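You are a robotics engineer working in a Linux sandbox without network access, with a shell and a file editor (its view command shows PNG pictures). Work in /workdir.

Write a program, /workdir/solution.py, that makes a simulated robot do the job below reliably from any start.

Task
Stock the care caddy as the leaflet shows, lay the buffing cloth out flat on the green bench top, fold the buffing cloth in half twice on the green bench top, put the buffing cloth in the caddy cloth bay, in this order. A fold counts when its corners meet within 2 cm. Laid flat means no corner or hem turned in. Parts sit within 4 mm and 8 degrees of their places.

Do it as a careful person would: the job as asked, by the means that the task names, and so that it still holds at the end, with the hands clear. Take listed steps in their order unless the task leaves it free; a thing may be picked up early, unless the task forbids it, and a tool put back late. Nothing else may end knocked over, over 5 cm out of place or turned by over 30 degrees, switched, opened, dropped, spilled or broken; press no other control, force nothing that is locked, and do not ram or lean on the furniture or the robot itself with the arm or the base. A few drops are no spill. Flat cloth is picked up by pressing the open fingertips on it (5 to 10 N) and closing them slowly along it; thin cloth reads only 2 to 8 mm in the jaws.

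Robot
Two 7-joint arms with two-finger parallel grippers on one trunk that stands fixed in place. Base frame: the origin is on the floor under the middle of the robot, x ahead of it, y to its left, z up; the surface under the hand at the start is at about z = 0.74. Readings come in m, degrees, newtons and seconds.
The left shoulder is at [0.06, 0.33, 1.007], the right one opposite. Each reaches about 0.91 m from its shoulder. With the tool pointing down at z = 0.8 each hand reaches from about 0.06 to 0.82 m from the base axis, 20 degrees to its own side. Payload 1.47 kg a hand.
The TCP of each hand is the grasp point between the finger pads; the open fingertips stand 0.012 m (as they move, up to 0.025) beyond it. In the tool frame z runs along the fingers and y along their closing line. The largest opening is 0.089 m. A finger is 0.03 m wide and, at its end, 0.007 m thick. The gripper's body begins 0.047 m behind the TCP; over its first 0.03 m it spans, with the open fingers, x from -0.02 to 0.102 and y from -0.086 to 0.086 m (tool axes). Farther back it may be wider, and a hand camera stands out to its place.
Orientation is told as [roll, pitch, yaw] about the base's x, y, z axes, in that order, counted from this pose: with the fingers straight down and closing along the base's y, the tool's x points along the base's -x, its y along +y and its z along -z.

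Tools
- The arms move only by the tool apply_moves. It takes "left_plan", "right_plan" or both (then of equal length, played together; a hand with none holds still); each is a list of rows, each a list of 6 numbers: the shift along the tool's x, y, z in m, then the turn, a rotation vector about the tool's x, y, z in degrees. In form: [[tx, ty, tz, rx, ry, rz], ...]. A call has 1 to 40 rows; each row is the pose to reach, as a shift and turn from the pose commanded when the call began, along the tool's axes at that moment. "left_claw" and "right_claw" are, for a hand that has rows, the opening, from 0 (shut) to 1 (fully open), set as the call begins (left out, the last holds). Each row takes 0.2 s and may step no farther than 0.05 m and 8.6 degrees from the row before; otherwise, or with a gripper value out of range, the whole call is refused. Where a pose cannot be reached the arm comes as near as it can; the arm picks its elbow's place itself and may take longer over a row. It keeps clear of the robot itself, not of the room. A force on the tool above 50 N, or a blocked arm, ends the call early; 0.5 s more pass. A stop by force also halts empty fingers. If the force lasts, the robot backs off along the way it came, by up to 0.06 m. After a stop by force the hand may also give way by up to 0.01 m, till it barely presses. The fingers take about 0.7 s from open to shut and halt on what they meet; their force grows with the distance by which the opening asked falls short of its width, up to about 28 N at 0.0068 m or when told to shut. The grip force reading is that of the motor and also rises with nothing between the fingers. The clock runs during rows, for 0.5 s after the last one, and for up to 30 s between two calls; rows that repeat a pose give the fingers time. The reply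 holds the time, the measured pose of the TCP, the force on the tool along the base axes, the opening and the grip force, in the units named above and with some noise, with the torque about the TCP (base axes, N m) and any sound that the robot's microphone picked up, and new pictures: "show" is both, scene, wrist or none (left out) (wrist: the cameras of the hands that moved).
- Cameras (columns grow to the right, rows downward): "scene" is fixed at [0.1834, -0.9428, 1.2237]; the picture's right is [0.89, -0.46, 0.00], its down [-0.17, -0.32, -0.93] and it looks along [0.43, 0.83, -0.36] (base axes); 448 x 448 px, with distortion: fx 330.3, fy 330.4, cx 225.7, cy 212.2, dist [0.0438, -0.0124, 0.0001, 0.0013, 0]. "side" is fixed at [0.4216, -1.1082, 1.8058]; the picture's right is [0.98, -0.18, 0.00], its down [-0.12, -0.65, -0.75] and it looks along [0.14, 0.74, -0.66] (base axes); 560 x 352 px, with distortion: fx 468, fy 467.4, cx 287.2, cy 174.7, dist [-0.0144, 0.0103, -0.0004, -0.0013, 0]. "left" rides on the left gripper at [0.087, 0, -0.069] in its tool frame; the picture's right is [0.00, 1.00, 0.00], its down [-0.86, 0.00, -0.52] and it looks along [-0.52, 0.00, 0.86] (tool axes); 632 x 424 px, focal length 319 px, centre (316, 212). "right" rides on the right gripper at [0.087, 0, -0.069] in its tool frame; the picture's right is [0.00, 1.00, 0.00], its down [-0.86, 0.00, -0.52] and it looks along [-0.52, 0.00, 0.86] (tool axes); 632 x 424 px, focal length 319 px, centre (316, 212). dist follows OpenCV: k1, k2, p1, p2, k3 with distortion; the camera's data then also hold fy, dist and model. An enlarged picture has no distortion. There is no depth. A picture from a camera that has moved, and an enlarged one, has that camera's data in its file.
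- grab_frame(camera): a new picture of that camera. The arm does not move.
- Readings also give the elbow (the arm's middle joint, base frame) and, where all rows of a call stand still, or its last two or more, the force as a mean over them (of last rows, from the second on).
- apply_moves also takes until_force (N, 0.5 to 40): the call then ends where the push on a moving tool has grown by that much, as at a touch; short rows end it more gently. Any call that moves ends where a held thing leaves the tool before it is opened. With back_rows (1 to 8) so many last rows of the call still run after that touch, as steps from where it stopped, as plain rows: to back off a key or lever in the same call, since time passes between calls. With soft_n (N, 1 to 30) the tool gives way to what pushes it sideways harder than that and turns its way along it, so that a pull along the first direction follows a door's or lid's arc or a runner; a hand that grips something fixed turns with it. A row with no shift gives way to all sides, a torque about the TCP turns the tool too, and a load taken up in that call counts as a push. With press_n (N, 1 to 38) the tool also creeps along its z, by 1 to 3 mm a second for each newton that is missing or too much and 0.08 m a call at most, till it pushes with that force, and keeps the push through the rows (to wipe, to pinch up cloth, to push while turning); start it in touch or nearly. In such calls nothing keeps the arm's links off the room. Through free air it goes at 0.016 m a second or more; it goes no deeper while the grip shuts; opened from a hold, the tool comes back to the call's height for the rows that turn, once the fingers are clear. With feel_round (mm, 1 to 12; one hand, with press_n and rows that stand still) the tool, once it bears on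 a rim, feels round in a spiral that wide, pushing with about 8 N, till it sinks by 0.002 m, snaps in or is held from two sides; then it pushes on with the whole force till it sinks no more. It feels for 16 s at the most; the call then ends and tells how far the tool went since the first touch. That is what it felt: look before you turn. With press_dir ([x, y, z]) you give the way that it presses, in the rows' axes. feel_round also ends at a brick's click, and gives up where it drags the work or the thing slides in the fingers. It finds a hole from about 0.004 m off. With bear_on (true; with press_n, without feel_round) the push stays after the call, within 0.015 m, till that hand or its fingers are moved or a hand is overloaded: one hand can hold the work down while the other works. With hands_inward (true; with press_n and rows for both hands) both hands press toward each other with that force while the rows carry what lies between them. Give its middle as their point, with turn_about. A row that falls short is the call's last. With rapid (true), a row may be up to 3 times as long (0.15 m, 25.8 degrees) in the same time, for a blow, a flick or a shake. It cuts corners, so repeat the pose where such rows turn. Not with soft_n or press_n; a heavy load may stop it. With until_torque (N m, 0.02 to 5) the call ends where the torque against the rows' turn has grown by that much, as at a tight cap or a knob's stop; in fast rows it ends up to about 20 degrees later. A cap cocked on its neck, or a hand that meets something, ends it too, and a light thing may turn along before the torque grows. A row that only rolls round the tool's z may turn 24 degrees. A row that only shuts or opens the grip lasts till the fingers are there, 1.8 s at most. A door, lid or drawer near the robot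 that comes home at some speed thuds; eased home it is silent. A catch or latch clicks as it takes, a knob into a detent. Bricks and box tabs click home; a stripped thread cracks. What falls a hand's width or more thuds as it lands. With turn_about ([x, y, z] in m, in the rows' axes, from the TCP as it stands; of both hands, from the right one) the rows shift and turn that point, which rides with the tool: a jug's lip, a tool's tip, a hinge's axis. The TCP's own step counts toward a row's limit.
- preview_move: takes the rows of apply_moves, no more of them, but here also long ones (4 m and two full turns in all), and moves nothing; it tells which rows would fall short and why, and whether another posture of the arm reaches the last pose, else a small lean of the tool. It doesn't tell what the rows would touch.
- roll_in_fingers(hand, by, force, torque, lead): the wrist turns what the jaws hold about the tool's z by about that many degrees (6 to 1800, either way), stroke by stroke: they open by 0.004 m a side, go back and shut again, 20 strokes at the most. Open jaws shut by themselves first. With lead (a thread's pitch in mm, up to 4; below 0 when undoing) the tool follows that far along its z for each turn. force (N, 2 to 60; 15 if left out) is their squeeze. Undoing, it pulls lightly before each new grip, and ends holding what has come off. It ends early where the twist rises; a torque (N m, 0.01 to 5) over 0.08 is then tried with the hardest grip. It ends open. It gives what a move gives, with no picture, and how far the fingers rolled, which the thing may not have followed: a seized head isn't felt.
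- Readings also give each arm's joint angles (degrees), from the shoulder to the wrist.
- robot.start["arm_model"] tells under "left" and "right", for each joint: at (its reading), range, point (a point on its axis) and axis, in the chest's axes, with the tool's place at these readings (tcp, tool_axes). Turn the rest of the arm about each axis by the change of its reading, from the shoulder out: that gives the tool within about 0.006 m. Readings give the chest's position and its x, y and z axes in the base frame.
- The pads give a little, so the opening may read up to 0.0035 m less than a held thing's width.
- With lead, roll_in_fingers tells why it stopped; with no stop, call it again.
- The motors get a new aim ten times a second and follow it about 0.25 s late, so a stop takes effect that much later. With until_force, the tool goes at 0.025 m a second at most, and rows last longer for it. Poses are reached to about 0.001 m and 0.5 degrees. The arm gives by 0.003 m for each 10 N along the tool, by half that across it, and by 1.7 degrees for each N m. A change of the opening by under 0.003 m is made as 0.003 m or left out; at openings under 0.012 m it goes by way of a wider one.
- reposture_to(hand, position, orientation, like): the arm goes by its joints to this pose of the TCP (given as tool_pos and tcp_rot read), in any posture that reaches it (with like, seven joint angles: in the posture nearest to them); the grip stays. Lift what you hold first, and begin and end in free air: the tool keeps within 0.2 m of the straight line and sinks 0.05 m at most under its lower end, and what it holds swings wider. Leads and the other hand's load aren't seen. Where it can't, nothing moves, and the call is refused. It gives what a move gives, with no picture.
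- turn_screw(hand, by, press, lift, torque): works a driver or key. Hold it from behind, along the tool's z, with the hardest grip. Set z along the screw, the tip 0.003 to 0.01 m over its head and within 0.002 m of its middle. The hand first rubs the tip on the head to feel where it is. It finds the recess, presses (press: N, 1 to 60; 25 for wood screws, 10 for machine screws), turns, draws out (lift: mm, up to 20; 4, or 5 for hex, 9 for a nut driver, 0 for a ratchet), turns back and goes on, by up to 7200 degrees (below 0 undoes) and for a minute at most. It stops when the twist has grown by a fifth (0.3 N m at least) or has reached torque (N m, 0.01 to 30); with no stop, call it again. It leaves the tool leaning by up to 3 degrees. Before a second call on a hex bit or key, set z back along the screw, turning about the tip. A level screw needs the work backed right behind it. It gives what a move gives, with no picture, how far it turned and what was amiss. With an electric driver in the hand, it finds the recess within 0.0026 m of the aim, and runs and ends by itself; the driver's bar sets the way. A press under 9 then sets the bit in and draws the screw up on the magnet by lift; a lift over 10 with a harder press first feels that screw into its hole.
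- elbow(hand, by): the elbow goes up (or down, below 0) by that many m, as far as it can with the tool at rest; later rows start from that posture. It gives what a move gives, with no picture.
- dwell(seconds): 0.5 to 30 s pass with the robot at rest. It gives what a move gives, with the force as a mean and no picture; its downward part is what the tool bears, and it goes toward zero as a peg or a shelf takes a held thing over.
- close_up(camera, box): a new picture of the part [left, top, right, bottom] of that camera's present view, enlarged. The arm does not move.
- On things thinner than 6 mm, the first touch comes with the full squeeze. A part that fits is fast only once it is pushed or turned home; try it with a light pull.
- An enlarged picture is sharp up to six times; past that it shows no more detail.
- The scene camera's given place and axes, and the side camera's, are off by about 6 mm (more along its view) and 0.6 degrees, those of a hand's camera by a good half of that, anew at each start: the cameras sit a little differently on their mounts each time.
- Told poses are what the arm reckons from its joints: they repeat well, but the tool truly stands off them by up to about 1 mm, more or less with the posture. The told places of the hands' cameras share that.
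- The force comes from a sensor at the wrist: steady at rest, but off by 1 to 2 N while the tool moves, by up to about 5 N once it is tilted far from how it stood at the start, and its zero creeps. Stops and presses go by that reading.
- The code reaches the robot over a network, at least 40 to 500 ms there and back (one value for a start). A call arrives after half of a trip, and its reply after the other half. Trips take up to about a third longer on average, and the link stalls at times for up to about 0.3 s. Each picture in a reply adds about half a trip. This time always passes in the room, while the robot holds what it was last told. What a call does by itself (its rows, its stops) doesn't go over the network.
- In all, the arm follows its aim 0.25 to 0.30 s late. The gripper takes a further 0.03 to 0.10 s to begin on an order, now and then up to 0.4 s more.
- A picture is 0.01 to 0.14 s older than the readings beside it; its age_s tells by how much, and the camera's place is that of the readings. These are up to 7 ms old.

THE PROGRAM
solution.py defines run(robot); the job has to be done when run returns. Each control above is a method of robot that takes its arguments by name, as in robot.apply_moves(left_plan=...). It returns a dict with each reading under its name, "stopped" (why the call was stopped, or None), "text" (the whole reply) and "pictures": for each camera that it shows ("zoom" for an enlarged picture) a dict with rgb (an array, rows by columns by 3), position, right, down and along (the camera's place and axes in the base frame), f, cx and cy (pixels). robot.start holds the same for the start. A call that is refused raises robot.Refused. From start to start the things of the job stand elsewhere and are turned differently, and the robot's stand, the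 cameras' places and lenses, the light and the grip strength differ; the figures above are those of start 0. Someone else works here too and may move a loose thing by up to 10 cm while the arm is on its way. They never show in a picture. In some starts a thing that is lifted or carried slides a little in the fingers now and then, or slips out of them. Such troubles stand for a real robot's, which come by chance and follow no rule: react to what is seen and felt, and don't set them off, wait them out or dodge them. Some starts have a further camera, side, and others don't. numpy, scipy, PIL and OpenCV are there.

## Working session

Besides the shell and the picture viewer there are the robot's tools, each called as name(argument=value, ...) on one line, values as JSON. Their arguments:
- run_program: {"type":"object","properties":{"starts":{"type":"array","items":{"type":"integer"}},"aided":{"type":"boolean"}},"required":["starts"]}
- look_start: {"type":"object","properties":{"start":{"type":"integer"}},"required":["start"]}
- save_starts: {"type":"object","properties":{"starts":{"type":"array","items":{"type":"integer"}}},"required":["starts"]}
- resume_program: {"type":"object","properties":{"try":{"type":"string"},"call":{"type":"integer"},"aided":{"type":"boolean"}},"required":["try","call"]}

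Start 0 reads:
clock: 0.0
left_tool_pos: [0.4233, 0.1877, 1.0527]
left_tcp_rot: [0.0, 0.2, 0.2]
left_wrist_force: [0.0, 0.0, 0.0]
left_wrist_torque: [0.0, 0.0, 0.0]
left_gripper_width: 0.0888
left_finger_force: 0.0
left_joint angles: [38.8, -17.8, -15.0, 120.3, -4.6, 77.1, -154.2]
left_elbow: [0.0359, 0.367, 1.3009]
right_tool_pos: [0.3565, -0.1624, 1.0921]
right_tcp_rot: [0.0, 0.0, 0.0]
right_wrist_force: [0.0, 0.0, 0.0]
right_wrist_torque: [0.0, 0.0, 0.0]
right_gripper_width: 0.0888
right_finger_force: 0.1
right_joint angles: [63.7, -30.1, -25.1, 121.3, -12.3, 86.5, -137.6]
right_elbow: [0.0331, -0.4349, 1.2841]
chest position: [0.0001, 0.0, 1.0069]
chest axes: [[1.0, 0.0, 0.0], [0.0, 1.0, 0.0], [0.0, 0.0, 1.0]]
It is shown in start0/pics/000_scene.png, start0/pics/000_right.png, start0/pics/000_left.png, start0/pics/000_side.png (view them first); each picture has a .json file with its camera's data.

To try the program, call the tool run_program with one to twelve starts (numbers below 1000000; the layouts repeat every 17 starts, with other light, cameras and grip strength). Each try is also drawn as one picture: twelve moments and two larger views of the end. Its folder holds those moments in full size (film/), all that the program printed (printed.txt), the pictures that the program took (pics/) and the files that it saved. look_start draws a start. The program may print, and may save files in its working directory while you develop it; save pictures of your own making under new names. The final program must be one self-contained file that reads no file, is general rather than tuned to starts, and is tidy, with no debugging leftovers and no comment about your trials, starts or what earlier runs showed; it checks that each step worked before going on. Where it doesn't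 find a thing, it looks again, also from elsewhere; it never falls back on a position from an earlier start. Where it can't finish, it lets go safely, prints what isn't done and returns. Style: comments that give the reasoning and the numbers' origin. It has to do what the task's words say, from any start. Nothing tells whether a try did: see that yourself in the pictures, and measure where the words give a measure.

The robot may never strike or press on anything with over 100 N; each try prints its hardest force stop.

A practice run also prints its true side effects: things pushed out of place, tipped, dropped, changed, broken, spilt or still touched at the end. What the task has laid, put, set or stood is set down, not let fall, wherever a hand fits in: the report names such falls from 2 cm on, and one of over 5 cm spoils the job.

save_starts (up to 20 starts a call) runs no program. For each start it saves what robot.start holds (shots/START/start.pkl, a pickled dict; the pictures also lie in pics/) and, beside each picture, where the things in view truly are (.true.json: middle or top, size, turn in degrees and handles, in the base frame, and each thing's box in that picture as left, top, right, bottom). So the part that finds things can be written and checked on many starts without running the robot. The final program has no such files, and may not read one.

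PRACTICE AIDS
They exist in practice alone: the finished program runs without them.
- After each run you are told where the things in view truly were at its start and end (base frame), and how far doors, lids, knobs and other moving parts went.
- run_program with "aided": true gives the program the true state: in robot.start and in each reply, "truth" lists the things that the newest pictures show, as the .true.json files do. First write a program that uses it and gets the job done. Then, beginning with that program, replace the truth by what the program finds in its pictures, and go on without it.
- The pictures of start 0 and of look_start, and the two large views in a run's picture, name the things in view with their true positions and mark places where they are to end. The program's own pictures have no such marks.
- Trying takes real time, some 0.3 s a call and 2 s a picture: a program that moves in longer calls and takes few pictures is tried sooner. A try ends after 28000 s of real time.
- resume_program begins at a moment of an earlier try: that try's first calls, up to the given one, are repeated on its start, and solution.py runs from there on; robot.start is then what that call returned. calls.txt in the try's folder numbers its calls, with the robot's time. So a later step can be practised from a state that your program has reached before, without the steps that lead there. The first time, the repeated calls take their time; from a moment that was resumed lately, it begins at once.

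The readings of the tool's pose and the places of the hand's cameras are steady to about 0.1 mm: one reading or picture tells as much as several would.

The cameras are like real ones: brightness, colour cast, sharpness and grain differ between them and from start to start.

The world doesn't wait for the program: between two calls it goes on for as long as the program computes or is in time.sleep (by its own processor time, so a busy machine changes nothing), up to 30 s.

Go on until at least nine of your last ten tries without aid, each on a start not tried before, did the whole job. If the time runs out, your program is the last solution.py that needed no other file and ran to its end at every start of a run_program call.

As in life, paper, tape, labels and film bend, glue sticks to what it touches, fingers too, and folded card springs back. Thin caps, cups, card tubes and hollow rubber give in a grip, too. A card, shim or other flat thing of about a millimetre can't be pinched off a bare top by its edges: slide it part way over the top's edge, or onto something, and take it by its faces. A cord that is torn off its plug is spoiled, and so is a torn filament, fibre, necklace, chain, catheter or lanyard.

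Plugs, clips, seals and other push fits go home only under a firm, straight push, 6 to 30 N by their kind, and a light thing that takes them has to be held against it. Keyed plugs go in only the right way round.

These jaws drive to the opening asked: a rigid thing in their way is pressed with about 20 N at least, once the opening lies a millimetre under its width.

```bash
cd /workdir; ls -laR . | head -50; cat start0/pics/*.json; nproc; free -g
```

```text
.:
total 16
drwxr-xr-x  4 agent agent 4096 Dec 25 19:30 .
drwxr-xr-x 22 root  root  4096 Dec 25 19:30 ..
drwxr-xr-x  2 agent agent 4096 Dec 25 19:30 pics
drwxr-xr-x  3 agent agent 4096 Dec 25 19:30 start0

./pics:
total 8
drwxr-xr-x 2 agent agent 4096 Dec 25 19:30 .
drwxr-xr-x 4 agent agent 4096 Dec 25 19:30 ..

./start0:
total 12
drwxr-xr-x 3 agent agent 4096 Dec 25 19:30 .
drwxr-xr-x 4 agent agent 4096 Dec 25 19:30 ..
drwxr-xr-x 2 agent agent 4096 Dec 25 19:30 pics

./start0/pics:
total 1412
drwxr-xr-x 2 agent agent   4096 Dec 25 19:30 .
drwxr-xr-x 3 agent agent   4096 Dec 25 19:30 ..
-rw-r--r-- 1 agent agent    192 Jan  1  1970 000_left.json
-rw-r--r-- 1 agent agent 359543 Jan  1  1970 000_left.png
-rw-r--r-- 1 agent agent    198 Jan  1  1970 000_right.json
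-rw-r--r-- 1 agent agent 399623 Jan  1  1970 000_right.png
-rw-r--r-- 1 agent agent    277 Jan  1  1970 000_scene.json
-rw-r--r-- 1 agent agent 332771 Jan  1  1970 000_scene.png
-rw-r--r-- 1 agent agent    278 Jan  1  1970 000_side.json
-rw-r--r-- 1 agent agent 320992 Jan  1  1970 000_side.png
{"position": [0.3371, 0.187, 1.1224], "right": [-0.0028, 1.0, 0.0006], "down": [0.857, 0.0021, 0.5153], "along": [0.5153, 0.0018, -0.857], "f": 318.9, "cx": 316.0, "cy": 212.0, "age_s": 0.025}{"position": [0.2695, -0.1633, 1.1621], "right": [0.0006, 1.0, -0.0007], "down": [0.8554, -0.0002, 0.5179], "along": [0.5179, -0.0009, -0.8554], "f": 318.9, "cx": 316.0, "cy": 212.0, "age_s": 0.025}{"position": [0.1834, -0.9428, 1.2237], "right": [0.8871, -0.4616, 0.0], "down": [-0.1659, -0.3189, -0.9332], "along": [0.4308, 0.8278, -0.3595], "f": 330.3, "cx": 225.7, "cy": 212.2, "fy": 330.4, "dist": [0.0438, -0.0124, 0.0001, 0.0013, 0], "model": "radial", "age_s": 0.053}{"position": [0.4216, -1.1082, 1.8058], "right": [0.9835, -0.1807, 0.0], "down": [-0.1199, -0.6528, -0.748], "along": [0.1351, 0.7357, -0.6637], "f": 468.0, "cx": 287.2, "cy": 174.7, "fy": 467.4, "dist": [-0.0144, 0.0103, -0.0004, -0.0013, 0], "model": "radial", "age_s": 0.056}2
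               total        used        free      shared  buff/cache   available
Mem:               3           0           3           0           0           3
Swap:              0           0           0
```

View /workdir/start0/pics/000_scene.png

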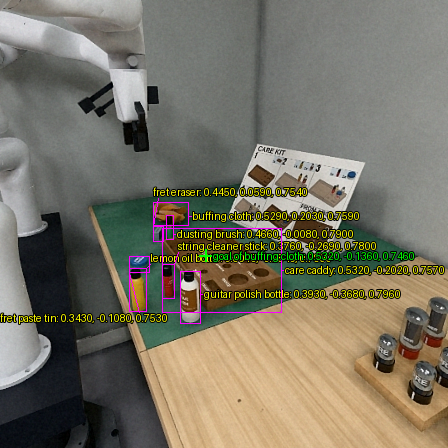

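View /workdir/start0/pics/000_right.png

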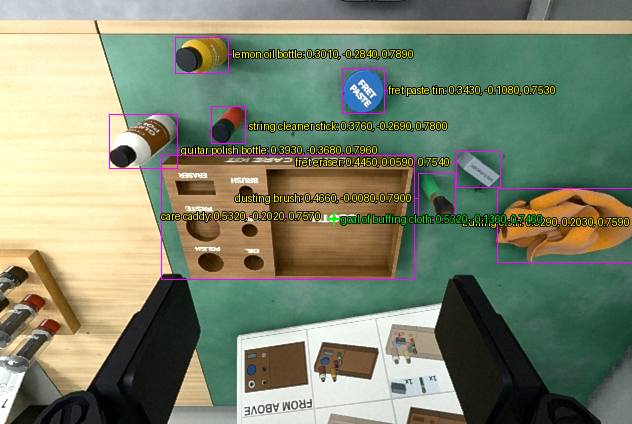

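View /workdir/start0/pics/000_left.png

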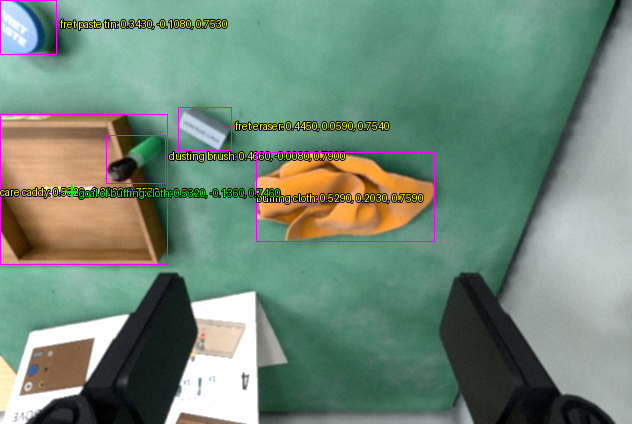

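View /workdir/start0/pics/000_side.png

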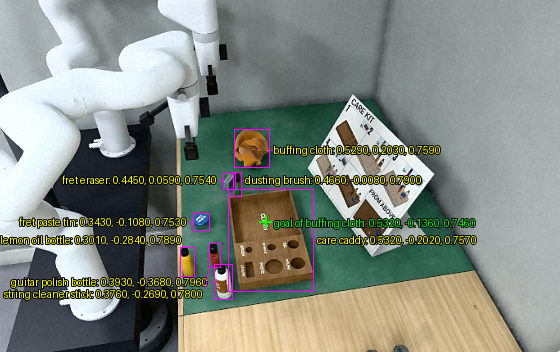

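save_starts(starts=[0,1,2,3,4,5,6,7,8,9,10,11,12,13,14,15,16])

```text
shots/0: start.pkl, pics/000_scene.true.json, pics/000_right.true.json, pics/000_left.true.json, pics/000_side.true.json
shots/1: start.pkl, pics/000_scene.true.json, pics/000_right.true.json, pics/000_left.true.json, pics/000_side.true.json
shots/2: start.pkl, pics/000_scene.true.json, pics/000_right.true.json, pics/000_left.true.json, pics/000_side.true.json
shots/3: start.pkl, pics/000_scene.true.json, pics/000_right.true.json, pics/000_left.true.json, pics/000_side.true.json
shots/4: start.pkl, pics/000_scene.true.json, pics/000_right.true.json, pics/000_left.true.json, pics/000_side.true.json
shots/5: start.pkl, pics/000_scene.true.json, pics/000_right.true.json, pics/000_left.true.json, pics/000_side.true.json
shots/6: start.pkl, pics/000_scene.true.json, pics/000_right.true.json, pics/000_left.true.json, pics/000_side.true.json
shots/7: start.pkl, pics/000_scene.true.json, pics/000_right.true.json, pics/000_left.true.json, pics/000_side.true.json
shots/8: start.pkl, pics/000_scene.true.json, pics/000_right.true.json, pics/000_left.true.json, pics/000_side.true.json
shots/9: start.pkl, pics/000_scene.true.json, pics/000_right.true.json, pics/000_left.true.json, pics/000_side.true.json
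shots/10: start.pkl, pics/000_scene.true.json, pics/000_right.true.json, pics/000_left.true.json, pics/000_side.true.json
shots/11: start.pkl, pics/000_scene.true.json, pics/000_right.true.json, pics/000_left.true.json, pics/000_side.true.json
shots/12: start.pkl, pics/000_scene.true.json, pics/000_right.true.json, pics/000_left.true.json, pics/000_side.true.json
shots/13: start.pkl, pics/000_scene.true.json, pics/000_right.true.json, pics/000_left.true.json, pics/000_side.true.json
shots/14: start.pkl, pics/000_scene.true.json, pics/000_right.true.json, pics/000_left.true.json, pics/000_side.true.json
shots/15: start.pkl, pics/000_scene.true.json, pics/000_right.true.json, pics/000_left.true.json, pics/000_side.true.json
shots/16: start.pkl, pics/000_scene.true.json, pics/000_right.true.json, pics/000_left.true.json, pics/000_side.true.json
```

```bash
cd /workdir; ls -R shots/0; cat shots/0/pics/000_right.true.json; python3 -c "
import pickle
d=pickle.load(open('shots/0/start.pkl','rb'))
for k,v in d.items():
    if k=='pictures':
        for c,p in v.items(): print(c,{a:(b.shape if a=='rgb' else b) for a,b in p.items()})
    else: print(k,':',v)
"; python3 --version; pip list 2>/dev/null
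```

```text
shots/0:
pics
start.pkl

shots/0/pics:
000_left.json
000_left.png
000_left.true.json
000_right.json
000_right.png
000_right.true.json
000_scene.json
000_scene.png
000_scene.true.json
000_side.json
000_side.png
000_side.true.json
{"time_s": 0.0, "things": [{"name": "guitar polish bottle", "centre": [0.393, -0.368, 0.796], "size": [0.038, 0.038, 0.112], "yaw": -91.0, "tilt": 0, "foot_top_z": [0.74, 0.852], "box": [109, 114, 177, 168]}, {"name": "lemon oil bottle", "centre": [0.301, -0.284, 0.789], "size": [0.03, 0.03, 0.098], "yaw": 161.0, "tilt": 0, "foot_top_z": [0.74, 0.838], "box": [175, 37, 228, 73]}, {"name": "fret paste tin", "centre": [0.343, -0.108, 0.753], "size": [0.048, 0.048, 0.026], "yaw": 46.0, "tilt": 0, "foot_top_z": [0.74, 0.766], "box": [342, 68, 384, 113]}, {"name": "string cleaner stick", "centre": [0.376, -0.269, 0.78], "size": [0.022, 0.022, 0.081], "yaw": 45.0, "tilt": 0, "foot_top_z": [0.74, 0.821], "box": [211, 106, 245, 143]}, {"name": "fret eraser", "centre": [0.445, 0.059, 0.754], "size": [0.05, 0.02, 0.028], "yaw": -123.0, "tilt": 0, "foot_top_z": [0.74, 0.768], "box": [456, 151, 500, 187]}, {"name": "dusting brush", "centre": [0.466, -0.008, 0.79], "size": [0.022, 0.022, 0.1], "yaw": -83.0, "tilt": 0, "foot_top_z": [0.74, 0.84], "box": [418, 173, 455, 219]}, {"name": "buffing cloth", "centre": [0.529, 0.203, 0.759], "corners": [[0.504, 0.115, 0.767], [0.559, 0.11, 0.771], [0.586, 0.296, 0.751], [0.521, 0.337, 0.741]], "top_z": 0.801, "own_corners": [[0.486, 0.209, 0.741], [0.553, 0.142, 0.741], [0.571, 0.149, 0.801], [0.549, 0.329, 0.742]], "lies_open": 0.25, "box": [497, 188, 632, 262]}, {"name": "green bench top", "top": [0.678, 0.035, 0.74], "size": [0.884, 0.799], "yaw": 90.0}, {"name": "caddy cloth bay", "top": [0.532, -0.136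, 0.746], "size": [0.188, 0.188], "yaw": 90.0}, {"name": "care caddy", "centre": [0.532, -0.202, 0.757], "size": [0.332, 0.2, 0.034], "yaw": -90.0, "tilt": 0, "foot_top_z": [0.74, 0.774], "box": [161, 155, 414, 279]}]}stopped : None
text : clock: 0.0
left_tool_pos: [0.4233, 0.1877, 1.0527]
left_tcp_rot: [0.0, 0.2, 0.2]
left_wrist_force: [0.0, 0.0, 0.0]
left_wrist_torque: [0.0, 0.0, 0.0]
left_gripper_width: 0.0888
left_finger_force: 0.0
left_joint angles: [38.8, -17.8, -15.0, 120.3, -4.6, 77.1, -154.2]
left_elbow: [0.0359, 0.367, 1.3009]
right_tool_pos: [0.3565, -0.1624, 1.0921]
right_tcp_rot: [0.0, 0.0, 0.0]
right_wrist_force: [0.0, 0.0, 0.0]
right_wrist_torque: [0.0, 0.0, 0.0]
right_gripper_width: 0.0888
right_finger_force: 0.1
right_joint angles: [63.7, -30.1, -25.1, 121.3, -12.3, 86.5, -137.6]
right_elbow: [0.0331, -0.4349, 1.2841]
chest position: [0.0001, 0.0, 1.0069]
chest axes: [[1.0, 0.0, 0.0], [0.0, 1.0, 0.0], [0.0, 0.0, 1.0]]
clock : 0.0
left_tool_pos : [0.4233, 0.1877, 1.0527]
left_tcp_rot : [0.0, 0.2, 0.2]
left_wrist_force : [0.0, 0.0, 0.0]
left_wrist_torque : [0.0, 0.0, 0.0]
left_gripper_width : 0.0888
left_finger_force : 0.0
left_joint angles : [38.8, -17.8, -15.0, 120.3, -4.6, 77.1, -154.2]
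left_elbow : [0.0359, 0.367, 1.3009]
right_tool_pos : [0.3565, -0.1624, 1.0921]
right_tcp_rot : [0.0, 0.0, 0.0]
right_wrist_force : [0.0, 0.0, 0.0]
right_wrist_torque : [0.0, 0.0, 0.0]
right_gripper_width : 0.0888
right_finger_force : 0.1
right_joint angles : [63.7, -30.1, -25.1, 121.3, -12.3, 86.5, -137.6]
right_elbow : [0.0331, -0.4349, 1.2841]
chest position : [0.0001, 0.0, 1.0069]
chest axes : [[1.0, 0.0, 0.0], [0.0, 1.0, 0.0], [0.0, 0.0, 1.0]]
scene {'position': array([ 0.1834, -0.9428,  1.2237]), 'right': array([ 0.8871, -0.4616,  0.    ]), 'down': array([-0.1659, -0.3189, -0.9332]), 'along': array([ 0.4308,  0.8278, -0.3595]), 'f': 330.3, 'cx': 225.7, 'cy': 212.2, 'fy': 330.4, 'dist': array([ 0.0438, -0.0124,  0.0001,  0.0013,  0.    ]), 'model': 'radial', 'age_s': 0.053, 'rgb': (448, 448, 3)}
right {'position': array([ 0.2695, -0.1633,  1.1621]), 'right': array([ 6.e-04,  1.e+00, -7.e-04]), 'down': array([ 8.554e-01, -2.000e-04,  5.179e-01]), 'along': array([ 0.5179, -0.0009, -0.8554]), 'f': 318.9, 'cx': 316.0, 'cy': 212.0, 'age_s': 0.025, 'rgb': (424, 632, 3)}
left {'position': array([0.3371, 0.187 , 1.1224]), 'right': array([-2.8e-03,  1.0e+00,  6.0e-04]), 'down': array([0.857 , 0.0021, 0.5153]), 'along': array([ 0.5153,  0.0018, -0.857 ]), 'f': 318.9, 'cx': 316.0, 'cy': 212.0, 'age_s': 0.025, 'rgb': (424, 632, 3)}
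side {'position': array([ 0.4216, -1.1082,  1.8058]), 'right': array([ 0.9835, -0.1807,  0.    ]), 'down': array([-0.1199, -0.6528, -0.748 ]), 'along': array([ 0.1351,  0.7357, -0.6637]), 'f': 468.0, 'cx': 287.2, 'cy': 174.7, 'fy': 467.4, 'dist': array([-0.0144,  0.0103, -0.0004, -0.0013,  0.    ]), 'model': 'radial', 'age_s': 0.056, 'rgb': (352, 560, 3)}
arm_model : {'left': {'at': [38.83, -17.84, -14.96, 120.32, -4.63, 77.15, -154.24], 'range': [[-175.0, 175.0], [-116.0, 118.0], [-175.0, 175.0], [-3.0, 181.0], [-175.0, 175.0], [-95.0, 178.0], [-175.0, 175.0]], 'point': [[0.06, 0.33, 0.0], [0.06, 0.33, 0.0], [-0.0099, 0.3863, 0.2789], [0.0362, 0.3666, 0.2945], [0.3555, 0.2205, 0.2926], [0.3555, 0.2205, 0.2926], [0.4238, 0.1877, 0.1954]], 'axis': [[0.0, 0.0, -1.0], [0.627, 0.779, 0.0], [0.2386, -0.192, -0.9519], [0.4142, 0.9067, -0.0791], [-0.8787, 0.4211, 0.2251], [0.4321, 0.9019, -0.0005], [0.0027, -0.0007, 1.0]], 'slides': [False, False, False, False, False, False, False], 'tcp': [0.4234, 0.1879, 0.0456], 'tool_axes': [[-1.0, -0.0029, 0.0027], [-0.0029, 1.0, 0.0008], [-0.0027, 0.0007, -1.0]]}, 'right': {'at': [63.66, -30.1, -25.12, 121.27, -12.34, 86.5, -137.64], 'range': [[-175.0, 175.0], [-116.0, 118.0], [-175.0, 175.0], [-3.0, 181.0], [-175.0, 175.0], [-95.0, 178.0], [-175.0, 175.0]], 'point': [[0.06, -0.33, 0.0], [0.06, -0.33, 0.0], [-0.0052, -0.4617, 0.2535], [0.033, -0.4347, 0.2773], [0.3002, -0.2136, 0.332], [0.3002, -0.2136, 0.332], [0.3564, -0.1624, 0.235]], 'axis': [[0.0, 0.0, 1.0], [-0.8962, 0.4437, 0.0], [-0.2225, -0.4495, 0.8651], [-0.6485, 0.7308, 0.2129], [0.7377, 0.6723, -0.0609], [-0.6736, 0.7391, -0.0005], [0.0004, -0.0003, -1.0]], 'slides': [False, False, False, False, False, False, False], 'tcp': [0.3565, -0.1624, 0.0852], 'tool_axes': [[-1.0, 0.0002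, -0.0004], [0.0002, 1.0, -0.0003], [0.0004, -0.0003, -1.0]]}}
Python 3.13.15
```

```bash
cd /workdir; cat > summ.py <<'E'
import json,glob,pickle
for s in range(17):
    T={}
    for f in glob.glob(f'shots/{s}/pics/*.true.json'):
        for t in json.load(open(f))['things']: T[t['name']]=t
    d=pickle.load(open(f'shots/{s}/start.pkl','rb'))
    print('---',s,d['left_tool_pos'],d['left_tcp_rot'],d['right_tool_pos'],d['right_tcp_rot'],d['chest position'],list(d['pictures']))
    for n,t in T.items():
        print('  ',n,{k:v for k,v in t.items() if k not in('name','box','foot_top_z','tilt','corners')})
E
python3 summ.py; python3 -c "import cv2,scipy,numpy;print(cv2.__version__,scipy.__version__,numpy.__version__)"; python3 -c "import mujoco"; python3 -c "import matplotlib"; python3 -c "import sklearn"; which gcc g++
```

```text
--- 0 [0.4233, 0.1877, 1.0527] [0.0, 0.2, 0.2] [0.3565, -0.1624, 1.0921] [0.0, 0.0, 0.0] [0.0001, 0.0, 1.0069] ['scene', 'right', 'left', 'side']
   guitar polish bottle {'centre': [0.393, -0.368, 0.796], 'size': [0.038, 0.038, 0.112], 'yaw': -91.0}
   lemon oil bottle {'centre': [0.301, -0.284, 0.789], 'size': [0.03, 0.03, 0.098], 'yaw': 161.0}
   fret paste tin {'centre': [0.343, -0.108, 0.753], 'size': [0.048, 0.048, 0.026], 'yaw': 46.0}
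   string cleaner stick {'centre': [0.376, -0.269, 0.78], 'size': [0.022, 0.022, 0.081], 'yaw': 45.0}
   fret eraser {'centre': [0.445, 0.059, 0.754], 'size': [0.05, 0.02, 0.028], 'yaw': -123.0}
   dusting brush {'centre': [0.466, -0.008, 0.79], 'size': [0.022, 0.022, 0.1], 'yaw': -83.0}
   buffing cloth {'centre': [0.529, 0.203, 0.759], 'top_z': 0.801, 'own_corners': [[0.486, 0.209, 0.741], [0.553, 0.142, 0.741], [0.571, 0.149, 0.801], [0.549, 0.329, 0.742]], 'lies_open': 0.25}
   green bench top {'top': [0.678, 0.035, 0.74], 'size': [0.884, 0.799], 'yaw': 90.0}
   caddy cloth bay {'top': [0.532, -0.136, 0.746], 'size': [0.188, 0.188], 'yaw': 90.0}
   care caddy {'centre': [0.532, -0.202, 0.757], 'size': [0.332, 0.2, 0.034], 'yaw': -90.0}
--- 1 [0.4941, 0.2415, 1.0068] [0.1, 0.0, 0.1] [0.4234, -0.1866, 1.0203] [0.0, 0.0, 0.1] [0.0, 0.0001, 1.0069] ['scene', 'right', 'left', 'side']
   guitar polish bottle {'centre': [0.472, -0.277, 0.796], 'size': [0.038, 0.038, 0.112], 'yaw': -102.0}
   lemon oil bottle {'centre': [0.44, -0.167, 0.789], 'size': [0.03, 0.03, 0.098], 'yaw': 165.0}
   fret paste tin {'centre': [0.452, 0.079, 0.753], 'size': [0.048, 0.048, 0.026], 'yaw': -10.0}
   string cleaner stick {'centre': [0.455, -0.377, 0.78], 'size': [0.022, 0.022, 0.081], 'yaw': -75.0}
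   fret eraser {'centre': [0.649, 0.032, 0.754], 'size': [0.05, 0.02, 0.028], 'yaw': 3.0}
   dusting brush {'centre': [0.504, -0.018, 0.79], 'size': [0.022, 0.022, 0.1], 'yaw': -80.0}
   buffing cloth {'centre': [0.573, 0.195, 0.76], 'top_z': 0.793, 'own_corners': [[0.522, 0.193, 0.741], [0.558, 0.101, 0.741], [0.502, 0.182, 0.759], [0.661, 0.281, 0.741]], 'lies_open': 0.21}
   green bench top {'top': [0.777, 0.035, 0.74], 'size': [0.884, 0.799], 'yaw': 90.0}
   caddy cloth bay {'top': [0.632, -0.136, 0.746], 'size': [0.188, 0.188], 'yaw': 90.0}
   care caddy {'centre': [0.632, -0.202, 0.757], 'size': [0.332, 0.2, 0.034], 'yaw': -90.0}
--- 2 [0.4128, 0.2091, 1.0713] [0.0, 0.0, 0.0] [0.3664, -0.1381, 1.0832] [0.1, 0.0, 0.1] [-0.0001, -0.0001, 1.0069] ['scene', 'right', 'left', 'side']
   guitar polish bottle {'centre': [0.354, -0.129, 0.796], 'size': [0.038, 0.038, 0.112], 'yaw': 0.0}
   lemon oil bottle {'centre': [0.486, 0.029, 0.789], 'size': [0.03, 0.03, 0.098], 'yaw': -49.0}
   fret paste tin {'centre': [0.429, -0.204, 0.753], 'size': [0.048, 0.048, 0.026], 'yaw': -172.0}
   string cleaner stick {'centre': [0.405, -0.314, 0.78], 'size': [0.022, 0.022, 0.081], 'yaw': -56.0}
   fret eraser {'centre': [0.359, 0.0, 0.754], 'size': [0.05, 0.02, 0.028], 'yaw': -66.0}
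   dusting brush {'centre': [0.546, 0.051, 0.79], 'size': [0.022, 0.022, 0.1], 'yaw': -124.0}
   buffing cloth {'centre': [0.515, 0.221, 0.758], 'top_z': 0.792, 'own_corners': [[0.478, 0.229, 0.741], [0.504, 0.122, 0.741], [0.451, 0.195, 0.745], [0.596, 0.329, 0.741]], 'lies_open': 0.23}
   green bench top {'top': [0.727, 0.035, 0.74], 'size': [0.884, 0.799], 'yaw': 90.0}
   caddy cloth bay {'top': [0.582, -0.136, 0.746], 'size': [0.188, 0.188], 'yaw': 90.0}
   care caddy {'centre': [0.582, -0.202, 0.757], 'size': [0.332, 0.2, 0.034], 'yaw': -90.0}
--- 3 [0.3777, 0.1003, 1.0819] [0.0, 0.1, -0.2] [0.4285, -0.174, 1.0107] [0.0, 0.0, 0.1] [-0.0, 0.0, 1.007] ['scene', 'right', 'left', 'side']
   guitar polish bottle {'centre': [0.301, -0.248, 0.796], 'size': [0.038, 0.038, 0.112], 'yaw': -48.0}
   lemon oil bottle {'centre': [0.368, -0.177, 0.789], 'size': [0.03, 0.03, 0.098], 'yaw': 104.0}
   fret paste tin {'centre': [0.392, 0.165, 0.753], 'size': [0.048, 0.048, 0.026], 'yaw': 108.0}
   string cleaner stick {'centre': [0.344, -0.328, 0.78], 'size': [0.022, 0.022, 0.081], 'yaw': 72.0}
   fret eraser {'centre': [0.383, -0.397, 0.754], 'size': [0.05, 0.02, 0.028], 'yaw': -46.0}
   dusting brush {'centre': [0.424, 0.021, 0.79], 'size': [0.022, 0.022, 0.1], 'yaw': -87.0}
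   buffing cloth {'centre': [0.555, 0.188, 0.762], 'top_z': 0.814, 'own_corners': [[0.511, 0.191, 0.741], [0.57, 0.113, 0.741], [0.512, 0.174, 0.767], [0.63, 0.291, 0.741]], 'lies_open': 0.23}
   green bench top {'top': [0.677, 0.035, 0.74], 'size': [0.884, 0.799], 'yaw': 90.0}
   caddy cloth bay {'top': [0.532, -0.136, 0.746], 'size': [0.188, 0.188], 'yaw': 90.0}
   care caddy {'centre': [0.532, -0.202, 0.757], 'size': [0.332, 0.2, 0.034], 'yaw': -90.0}
--- 4 [0.3762, 0.1079, 1.0634] [0.0, 0.0, 0.0] [0.3992, -0.2336, 1.0561] [0.0, 0.0, 0.0] [-0.0002, 0.0001, 1.007] ['scene', 'right', 'left', 'side']
   guitar polish bottle {'centre': [0.384, -0.277, 0.796], 'size': [0.038, 0.038, 0.112], 'yaw': -124.0}
   lemon oil bottle {'centre': [0.405, 0.113, 0.789], 'size': [0.03, 0.03, 0.098], 'yaw': 51.0}
   fret paste tin {'centre': [0.38, -0.13, 0.753], 'size': [0.048, 0.048, 0.026], 'yaw': 21.0}
   string cleaner stick {'centre': [0.313, -0.243, 0.78], 'size': [0.022, 0.022, 0.081], 'yaw': 66.0}
   fret eraser {'centre': [0.343, -0.404, 0.754], 'size': [0.05, 0.02, 0.028], 'yaw': 131.0}
   dusting brush {'centre': [0.406, 0.041, 0.79], 'size': [0.022, 0.022, 0.1], 'yaw': -118.0}
   buffing cloth {'centre': [0.571, 0.201, 0.761], 'top_z': 0.797, 'own_corners': [[0.522, 0.175, 0.741], [0.596, 0.086, 0.741], [0.515, 0.154, 0.75], [0.576, 0.353, 0.741]], 'lies_open': 0.25}
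   green bench top {'top': [0.677, 0.035, 0.74], 'size': [0.884, 0.799], 'yaw': 90.0}
   caddy cloth bay {'top': [0.532, -0.136, 0.746], 'size': [0.188, 0.188], 'yaw': 90.0}
   care caddy {'centre': [0.532, -0.202, 0.757], 'size': [0.332, 0.2, 0.034], 'yaw': -90.0}
--- 5 [0.4644, 0.2644, 0.9888] [0.0, 0.0, 0.1] [0.4485, -0.1146, 1.0578] [0.0, -0.1, 0.1] [0.0001, -0.0, 1.007] ['scene', 'right', 'left', 'side']
   guitar polish bottle {'centre': [0.313, -0.271, 0.796], 'size': [0.038, 0.038, 0.112], 'yaw': -43.0}
   lemon oil bottle {'centre': [0.381, -0.307, 0.789], 'size': [0.03, 0.03, 0.098], 'yaw': 110.0}
   fret paste tin {'centre': [0.362, -0.105, 0.753], 'size': [0.048, 0.048, 0.026], 'yaw': -145.0}
   string cleaner stick {'centre': [0.324, -0.195, 0.78], 'size': [0.022, 0.022, 0.081], 'yaw': -144.0}
   fret eraser {'centre': [0.461, 0.058, 0.754], 'size': [0.05, 0.02, 0.028], 'yaw': -138.0}
   dusting brush {'centre': [0.373, -0.033, 0.79], 'size': [0.022, 0.022, 0.1], 'yaw': -64.0}
   buffing cloth {'centre': [0.484, 0.199, 0.76], 'top_z': 0.792, 'own_corners': [[0.437, 0.175, 0.741], [0.488, 0.11, 0.741], [0.421, 0.15, 0.763], [0.538, 0.288, 0.744]], 'lies_open': 0.21}
   green bench top {'top': [0.677, 0.085, 0.74], 'size': [0.884, 0.799], 'yaw': 90.0}
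   caddy cloth bay {'top': [0.532, -0.086, 0.746], 'size': [0.188, 0.188], 'yaw': 90.0}
   care caddy {'centre': [0.532, -0.152, 0.757], 'size': [0.332, 0.2, 0.034], 'yaw': -90.0}
   care kit leaflet {'centre': [0.835, -0.106, 0.873], 'size': [0.42, 0.193, 0.265], 'yaw': -90.0}
--- 6 [0.4436, 0.1317, 1.0432] [0.0, 0.0, 0.0] [0.5078, -0.2872, 0.9885] [0.1, -0.1, -0.1] [-0.0, -0.0001, 1.007] ['scene', 'right', 'left', 'side']
   guitar polish bottle {'centre': [0.486, -0.211, 0.796], 'size': [0.038, 0.038, 0.112], 'yaw': 155.0}
   lemon oil bottle {'centre': [0.388, -0.197, 0.789], 'size': [0.03, 0.03, 0.098], 'yaw': -110.0}
   fret paste tin {'centre': [0.47, 0.036, 0.753], 'size': [0.048, 0.048, 0.026], 'yaw': -4.0}
   string cleaner stick {'centre': [0.407, -0.281, 0.78], 'size': [0.022, 0.022, 0.081], 'yaw': -27.0}
   fret eraser {'centre': [0.487, -0.328, 0.754], 'size': [0.05, 0.02, 0.028], 'yaw': -35.0}
   dusting brush {'centre': [0.525, -0.002, 0.79], 'size': [0.022, 0.022, 0.1], 'yaw': -73.0}
   buffing cloth {'centre': [0.646, 0.211, 0.762], 'top_z': 0.821, 'own_corners': [[0.598, 0.225, 0.741], [0.647, 0.131, 0.741], [0.604, 0.218, 0.754], [0.716, 0.342, 0.741]], 'lies_open': 0.21}
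   green bench top {'top': [0.777, 0.035, 0.74], 'size': [0.884, 0.799], 'yaw': 90.0}
   caddy cloth bay {'top': [0.632, -0.136, 0.746], 'size': [0.188, 0.188], 'yaw': 90.0}
   care caddy {'centre': [0.632, -0.202, 0.757], 'size': [0.332, 0.2, 0.034], 'yaw': -90.0}
--- 7 [0.3859, 0.2555, 1.0946] [0.1, 0.0, 0.0] [0.454, -0.091, 1.0539] [0.0, -0.1, 0.2] [0.0001, 0.0, 1.007] ['scene', 'right', 'left', 'side']
   guitar polish bottle {'centre': [0.365, -0.163, 0.796], 'size': [0.038, 0.038, 0.112], 'yaw': -120.0}
   lemon oil bottle {'centre': [0.333, -0.273, 0.789], 'size': [0.03, 0.03, 0.098], 'yaw': 77.0}
   fret paste tin {'centre': [0.32, 0.146, 0.753], 'size': [0.048, 0.048, 0.026], 'yaw': -50.0}
   string cleaner stick {'centre': [0.285, -0.28, 0.78], 'size': [0.022, 0.022, 0.081], 'yaw': -107.0}
   fret eraser {'centre': [0.343, -0.029, 0.754], 'size': [0.05, 0.02, 0.028], 'yaw': 161.0}
   dusting brush {'centre': [0.341, 0.026, 0.79], 'size': [0.022, 0.022, 0.1], 'yaw': -79.0}
   buffing cloth {'centre': [0.458, 0.246, 0.763], 'top_z': 0.812, 'own_corners': [[0.408, 0.25, 0.741], [0.428, 0.142, 0.741], [0.392, 0.236, 0.796], [0.547, 0.356, 0.741]], 'lies_open': 0.23}
   green bench top {'top': [0.677, 0.135, 0.74], 'size': [0.884, 0.799], 'yaw': 90.0}
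   caddy cloth bay {'top': [0.532, -0.036, 0.746], 'size': [0.188, 0.188], 'yaw': 90.0}
   care caddy {'centre': [0.532, -0.102, 0.757], 'size': [0.332, 0.2, 0.034], 'yaw': -90.0}
   care kit leaflet {'centre': [0.841, -0.05, 0.873], 'size': [0.42, 0.193, 0.265], 'yaw': -89.0}
--- 8 [0.4335, 0.1615, 1.0427] [0.0, 0.0, 0.0] [0.4365, -0.1549, 1.0545] [-0.1, -0.1, -0.1] [-0.0001, 0.0, 1.0069] ['scene', 'right', 'left', 'side']
   guitar polish bottle {'centre': [0.425, -0.294, 0.796], 'size': [0.038, 0.038, 0.112], 'yaw': 102.0}
   lemon oil bottle {'centre': [0.397, -0.032, 0.789], 'size': [0.03, 0.03, 0.098], 'yaw': 66.0}
   fret paste tin {'centre': [0.39, -0.108, 0.753], 'size': [0.048, 0.048, 0.026], 'yaw': -176.0}
   string cleaner stick {'centre': [0.447, -0.206, 0.78], 'size': [0.022, 0.022, 0.081], 'yaw': 14.0}
   fret eraser {'centre': [0.354, -0.169, 0.754], 'size': [0.05, 0.02, 0.028], 'yaw': 158.0}
   dusting brush {'centre': [0.397, 0.1, 0.79], 'size': [0.022, 0.022, 0.1], 'yaw': -61.0}
   buffing cloth {'centre': [0.532, 0.272, 0.762], 'top_z': 0.81, 'own_corners': [[0.487, 0.279, 0.741], [0.52, 0.2, 0.741], [0.488, 0.265, 0.787], [0.623, 0.382, 0.742]], 'lies_open': 0.22}
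   green bench top {'top': [0.727, 0.085, 0.74], 'size': [0.884, 0.799], 'yaw': 90.0}
   caddy cloth bay {'top': [0.582, -0.086, 0.746], 'size': [0.188, 0.188], 'yaw': 90.0}
   care caddy {'centre': [0.582, -0.152, 0.757], 'size': [0.332, 0.2, 0.034], 'yaw': -90.0}
   care kit leaflet {'centre': [0.813, -0.124, 0.873], 'size': [0.42, 0.193, 0.265], 'yaw': -94.0}
--- 9 [0.4192, 0.1963, 1.0221] [0.0, 0.0, 0.0] [0.4296, -0.172, 1.0478] [0.0, -0.1, 0.0] [0.0, 0.0001, 1.0071] ['scene', 'right', 'left', 'side']
   guitar polish bottle {'centre': [0.325, -0.235, 0.796], 'size': [0.038, 0.038, 0.112], 'yaw': -103.0}
   lemon oil bottle {'centre': [0.396, -0.085, 0.789], 'size': [0.03, 0.03, 0.098], 'yaw': 178.0}
   fret paste tin {'centre': [0.41, 0.039, 0.753], 'size': [0.048, 0.048, 0.026], 'yaw': -81.0}
   string cleaner stick {'centre': [0.389, -0.379, 0.78], 'size': [0.022, 0.022, 0.081], 'yaw': -171.0}
   fret eraser {'centre': [0.394, -0.261, 0.754], 'size': [0.05, 0.02, 0.028], 'yaw': 81.0}
   dusting brush {'centre': [0.327, -0.048, 0.79], 'size': [0.022, 0.022, 0.1], 'yaw': -78.0}
   buffing cloth {'centre': [0.554, 0.154, 0.763], 'top_z': 0.815, 'own_corners': [[0.513, 0.161, 0.741], [0.555, 0.057, 0.741], [0.507, 0.154, 0.775], [0.632, 0.267, 0.742]], 'lies_open': 0.22}
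   green bench top {'top': [0.677, 0.035, 0.74], 'size': [0.884, 0.799], 'yaw': 90.0}
   caddy cloth bay {'top': [0.532, -0.136, 0.746], 'size': [0.188, 0.188], 'yaw': 90.0}
   care caddy {'centre': [0.532, -0.202, 0.757], 'size': [0.332, 0.2, 0.034], 'yaw': -90.0}
   care kit leaflet {'centre': [0.805, -0.159, 0.873], 'size': [0.42, 0.193, 0.265], 'yaw': -84.0}
--- 10 [0.4701, 0.2534, 1.0163] [0.0, 0.0, 0.1] [0.4167, -0.2012, 1.0357] [-0.1, -0.1, 0.0] [0.0, -0.0001, 1.0068] ['scene', 'right', 'left', 'side']
   guitar polish bottle {'centre': [0.478, -0.105, 0.796], 'size': [0.038, 0.038, 0.112], 'yaw': 101.0}
   lemon oil bottle {'centre': [0.519, -0.294, 0.789], 'size': [0.03, 0.03, 0.098], 'yaw': -167.0}
   fret paste tin {'centre': [0.491, 0.04, 0.753], 'size': [0.048, 0.048, 0.026], 'yaw': 52.0}
   string cleaner stick {'centre': [0.526, -0.358, 0.78], 'size': [0.022, 0.022, 0.081], 'yaw': -166.0}
   fret eraser {'centre': [0.538, -0.179, 0.754], 'size': [0.05, 0.02, 0.028], 'yaw': 72.0}
   dusting brush {'centre': [0.545, -0.052, 0.79], 'size': [0.022, 0.022, 0.1], 'yaw': -72.0}
   buffing cloth {'centre': [0.668, 0.249, 0.762], 'top_z': 0.811, 'own_corners': [[0.618, 0.238, 0.741], [0.677, 0.16, 0.741], [0.611, 0.212, 0.769], [0.735, 0.334, 0.743]], 'lies_open': 0.19}
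   green bench top {'top': [0.827, 0.035, 0.74], 'size': [0.884, 0.799], 'yaw': 90.0}
   caddy cloth bay {'top': [0.682, -0.136, 0.746], 'size': [0.188, 0.188], 'yaw': 90.0}
   care caddy {'centre': [0.682, -0.202, 0.757], 'size': [0.332, 0.2, 0.034], 'yaw': -90.0}
--- 11 [0.4698, 0.3575, 1.0491] [0.0, 0.0, 0.1] [0.4882, -0.0829, 1.0739] [0.1, -0.1, 0.0] [0.0001, -0.0001, 1.0069] ['scene', 'right', 'left', 'side']
   guitar polish bottle {'centre': [0.443, -0.049, 0.796], 'size': [0.038, 0.038, 0.112], 'yaw': -155.0}
   lemon oil bottle {'centre': [0.441, -0.231, 0.789], 'size': [0.03, 0.03, 0.098], 'yaw': -49.0}
   fret paste tin {'centre': [0.618, 0.106, 0.753], 'size': [0.048, 0.048, 0.026], 'yaw': 8.0}
   string cleaner stick {'centre': [0.498, -0.102, 0.78], 'size': [0.022, 0.022, 0.081], 'yaw': 164.0}
   fret eraser {'centre': [0.412, 0.017, 0.754], 'size': [0.05, 0.02, 0.028], 'yaw': -49.0}
   dusting brush {'centre': [0.511, 0.123, 0.79], 'size': [0.022, 0.022, 0.1], 'yaw': -92.0}
   buffing cloth {'centre': [0.629, 0.312, 0.758], 'top_z': 0.79, 'own_corners': [[0.574, 0.296, 0.741], [0.619, 0.217, 0.741], [0.667, 0.203, 0.744], [0.677, 0.419, 0.742]], 'lies_open': 0.27}
   green bench top {'top': [0.777, 0.135, 0.74], 'size': [0.884, 0.799], 'yaw': 90.0}
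   caddy cloth bay {'top': [0.632, -0.036, 0.746], 'size': [0.188, 0.188], 'yaw': 90.0}
   care caddy {'centre': [0.632, -0.102, 0.757], 'size': [0.332, 0.2, 0.034], 'yaw': -90.0}
--- 12 [0.4868, 0.4163, 1.0582] [0.0, 0.0, 0.0] [0.4605, -0.0453, 1.0193] [0.0, 0.0, 0.1] [0.0001, -0.0002, 1.0069] ['scene', 'right', 'left', 'side']
   guitar polish bottle {'centre': [0.301, -0.18, 0.796], 'size': [0.038, 0.038, 0.112], 'yaw': 37.0}
   lemon oil bottle {'centre': [0.37, -0.057, 0.789], 'size': [0.03, 0.03, 0.098], 'yaw': 36.0}
   fret paste tin {'centre': [0.308, 0.043, 0.753], 'size': [0.048, 0.048, 0.026], 'yaw': 35.0}
   string cleaner stick {'centre': [0.31, -0.047, 0.78], 'size': [0.022, 0.022, 0.081], 'yaw': 146.0}
   fret eraser {'centre': [0.356, 0.217, 0.754], 'size': [0.05, 0.02, 0.028], 'yaw': -167.0}
   dusting brush {'centre': [0.421, 0.234, 0.79], 'size': [0.022, 0.022, 0.1], 'yaw': -113.0}
   buffing cloth {'centre': [0.554, 0.369, 0.765], 'top_z': 0.807, 'own_corners': [[0.506, 0.347, 0.741], [0.6, 0.295, 0.741], [0.508, 0.337, 0.797], [0.563, 0.488, 0.741]], 'lies_open': 0.19}
   green bench top {'top': [0.677, 0.235, 0.74], 'size': [0.884, 0.799], 'yaw': 90.0}
   caddy cloth bay {'top': [0.532, 0.064, 0.746], 'size': [0.188, 0.188], 'yaw': 90.0}
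   care caddy {'centre': [0.532, -0.002, 0.757], 'size': [0.332, 0.2, 0.034], 'yaw': -90.0}
   care kit leaflet {'centre': [0.813, 0.095, 0.873], 'size': [0.42, 0.193, 0.265], 'yaw': -70.0}
--- 13 [0.4509, 0.3021, 1.0533] [0.0, 0.0, 0.0] [0.4391, -0.1444, 1.0268] [0.0, 0.1, -0.1] [-0.0, -0.0001, 1.007] ['scene', 'right', 'left', 'side']
   guitar polish bottle {'centre': [0.444, -0.11, 0.796], 'size': [0.038, 0.038, 0.112], 'yaw': -80.0}
   lemon oil bottle {'centre': [0.414, -0.052, 0.789], 'size': [0.03, 0.03, 0.098], 'yaw': 115.0}
   fret paste tin {'centre': [0.417, 0.132, 0.753], 'size': [0.048, 0.048, 0.026], 'yaw': -9.0}
   string cleaner stick {'centre': [0.446, -0.185, 0.78], 'size': [0.022, 0.022, 0.081], 'yaw': 160.0}
   fret eraser {'centre': [0.496, -0.249, 0.754], 'size': [0.05, 0.02, 0.028], 'yaw': 68.0}
   dusting brush {'centre': [0.495, 0.033, 0.79], 'size': [0.022, 0.022, 0.1], 'yaw': -62.0}
   buffing cloth {'centre': [0.603, 0.281, 0.761], 'top_z': 0.805, 'own_corners': [[0.564, 0.252, 0.741], [0.651, 0.207, 0.741], [0.575, 0.227, 0.757], [0.639, 0.386, 0.743]], 'lies_open': 0.18}
   green bench top {'top': [0.777, 0.135, 0.74], 'size': [0.884, 0.799], 'yaw': 90.0}
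   caddy cloth bay {'top': [0.632, -0.036, 0.746], 'size': [0.188, 0.188], 'yaw': 90.0}
   care caddy {'centre': [0.632, -0.102, 0.757], 'size': [0.332, 0.2, 0.034], 'yaw': -90.0}
--- 14 [0.4471, 0.1219, 1.0] [-0.1, 0.0, 0.3] [0.4268, -0.1781, 1.0712] [0.0, 0.0, 0.1] [0.0, 0.0001, 1.0069] ['scene', 'right', 'left', 'side']
   guitar polish bottle {'centre': [0.514, -0.398, 0.796], 'size': [0.038, 0.038, 0.112], 'yaw': -117.0}
   lemon oil bottle {'centre': [0.544, -0.291, 0.789], 'size': [0.03, 0.03, 0.098], 'yaw': 84.0}
   fret paste tin {'centre': [0.502, -0.145, 0.753], 'size': [0.048, 0.048, 0.026], 'yaw': -29.0}
   string cleaner stick {'centre': [0.48, -0.262, 0.78], 'size': [0.022, 0.022, 0.081], 'yaw': -48.0}
   fret eraser {'centre': [0.54, -0.241, 0.754], 'size': [0.05, 0.02, 0.028], 'yaw': -159.0}
   dusting brush {'centre': [0.477, -0.01, 0.79], 'size': [0.022, 0.022, 0.1], 'yaw': -126.0}
   buffing cloth {'centre': [0.665, 0.206, 0.757], 'top_z': 0.794, 'own_corners': [[0.62, 0.21, 0.741], [0.648, 0.113, 0.741], [0.64, 0.216, 0.748], [0.681, 0.338, 0.741]], 'lies_open': 0.22}
   green bench top {'top': [0.827, 0.035, 0.74], 'size': [0.884, 0.799], 'yaw': 90.0}
   caddy cloth bay {'top': [0.682, -0.136, 0.746], 'size': [0.188, 0.188], 'yaw': 90.0}
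   care caddy {'centre': [0.682, -0.202, 0.757], 'size': [0.332, 0.2, 0.034], 'yaw': -90.0}
--- 15 [0.4311, 0.1684, 1.071] [0.0, 0.0, 0.2] [0.4231, -0.188, 1.0852] [0.0, 0.0, 0.0] [0.0, 0.0, 1.0071] ['scene', 'right', 'left', 'side']
   guitar polish bottle {'centre': [0.327, -0.288, 0.796], 'size': [0.038, 0.038, 0.112], 'yaw': 5.0}
   lemon oil bottle {'centre': [0.269, -0.314, 0.789], 'size': [0.03, 0.03, 0.098], 'yaw': 17.0}
   fret paste tin {'centre': [0.312, -0.213, 0.753], 'size': [0.048, 0.048, 0.026], 'yaw': -35.0}
   string cleaner stick {'centre': [0.241, -0.244, 0.78], 'size': [0.022, 0.022, 0.081], 'yaw': -46.0}
   fret eraser {'centre': [0.261, -0.005, 0.754], 'size': [0.05, 0.02, 0.028], 'yaw': 46.0}
   dusting brush {'centre': [0.355, 0.096, 0.79], 'size': [0.022, 0.022, 0.1], 'yaw': -52.0}
   buffing cloth {'centre': [0.472, 0.24, 0.764], 'top_z': 0.818, 'own_corners': [[0.431, 0.229, 0.741], [0.485, 0.145, 0.741], [0.425, 0.237, 0.784], [0.522, 0.361, 0.741]], 'lies_open': 0.19}
   green bench top {'top': [0.627, 0.085, 0.74], 'size': [0.884, 0.799], 'yaw': 90.0}
   caddy cloth bay {'top': [0.482, -0.086, 0.746], 'size': [0.188, 0.188], 'yaw': 90.0}
   care caddy {'centre': [0.482, -0.152, 0.757], 'size': [0.332, 0.2, 0.034], 'yaw': -90.0}
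   care kit leaflet {'centre': [0.746, 0.042, 0.873], 'size': [0.42, 0.193, 0.265], 'yaw': -85.0}
--- 16 [0.4428, 0.1354, 1.0405] [0.0, 0.1, 0.2] [0.396, -0.2392, 1.0804] [0.0, 0.0, 0.1] [-0.0002, 0.0001, 1.0069] ['scene', 'right', 'left', 'side']
   guitar polish bottle {'centre': [0.512, -0.39, 0.796], 'size': [0.038, 0.038, 0.112], 'yaw': 53.0}
   lemon oil bottle {'centre': [0.607, 0.042, 0.789], 'size': [0.03, 0.03, 0.098], 'yaw': -81.0}
   fret paste tin {'centre': [0.48, -0.098, 0.753], 'size': [0.048, 0.048, 0.026], 'yaw': 61.0}
   string cleaner stick {'centre': [0.548, -0.098, 0.78], 'size': [0.022, 0.022, 0.081], 'yaw': -133.0}
   fret eraser {'centre': [0.514, -0.233, 0.754], 'size': [0.05, 0.02, 0.028], 'yaw': -36.0}
   dusting brush {'centre': [0.524, 0.08, 0.79], 'size': [0.022, 0.022, 0.1], 'yaw': -102.0}
   buffing cloth {'centre': [0.684, 0.25, 0.758], 'top_z': 0.791, 'own_corners': [[0.646, 0.248, 0.741], [0.682, 0.154, 0.741], [0.631, 0.237, 0.741], [0.78, 0.337, 0.741]], 'lies_open': 0.25}
   green bench top {'top': [0.827, 0.035, 0.74], 'size': [0.884, 0.799], 'yaw': 90.0}
   caddy cloth bay {'top': [0.682, -0.136, 0.746], 'size': [0.188, 0.188], 'yaw': 90.0}
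   care caddy {'centre': [0.682, -0.202, 0.757], 'size': [0.332, 0.2, 0.034], 'yaw': -90.0}
4.12.0 1.16.1 2.3.5Traceback (most recent call last):
  File "<string>", line 1, in <module>
    import matplotlib
ModuleNotFoundError: No module named 'matplotlib'
Traceback (most recent call last):
  File "<string>", line 1, in <module>
    import sklearn
ModuleNotFoundError: No module named 'sklearn'
which: no gcc in (/usr/local/sbin:/usr/local/bin:/usr/sbin:/usr/bin:/sbin:/bin)
which: no g++ in (/usr/local/sbin:/usr/local/bin:/usr/sbin:/usr/bin:/sbin:/bin)
```

```bash
cd /workdir; mkdir -p v; python3 -c "
import pickle,numpy as np,cv2
for cam,n in (('scene',0),('side',0),('right',0),('left',0)):
    ims=[]
    for s in range(17):
        d=pickle.load(open(f'shots/{s}/start.pkl','rb'))
        im=d['pictures'][cam]['rgb'][:,:,::-1].copy()
        cv2.putText(im,str(s),(5,20),0,0.7,(0,0,255),2)
        ims.append(im)
    ims.append(ims[0]*0)
    for k in range(2):
        cv2.imwrite(f'v/{cam}{k}.png',np.vstack([np.hstack(ims[k*9+r*3:k*9+r*3+3]) for r in range(3)]))
"
```

```text
(no output)
```

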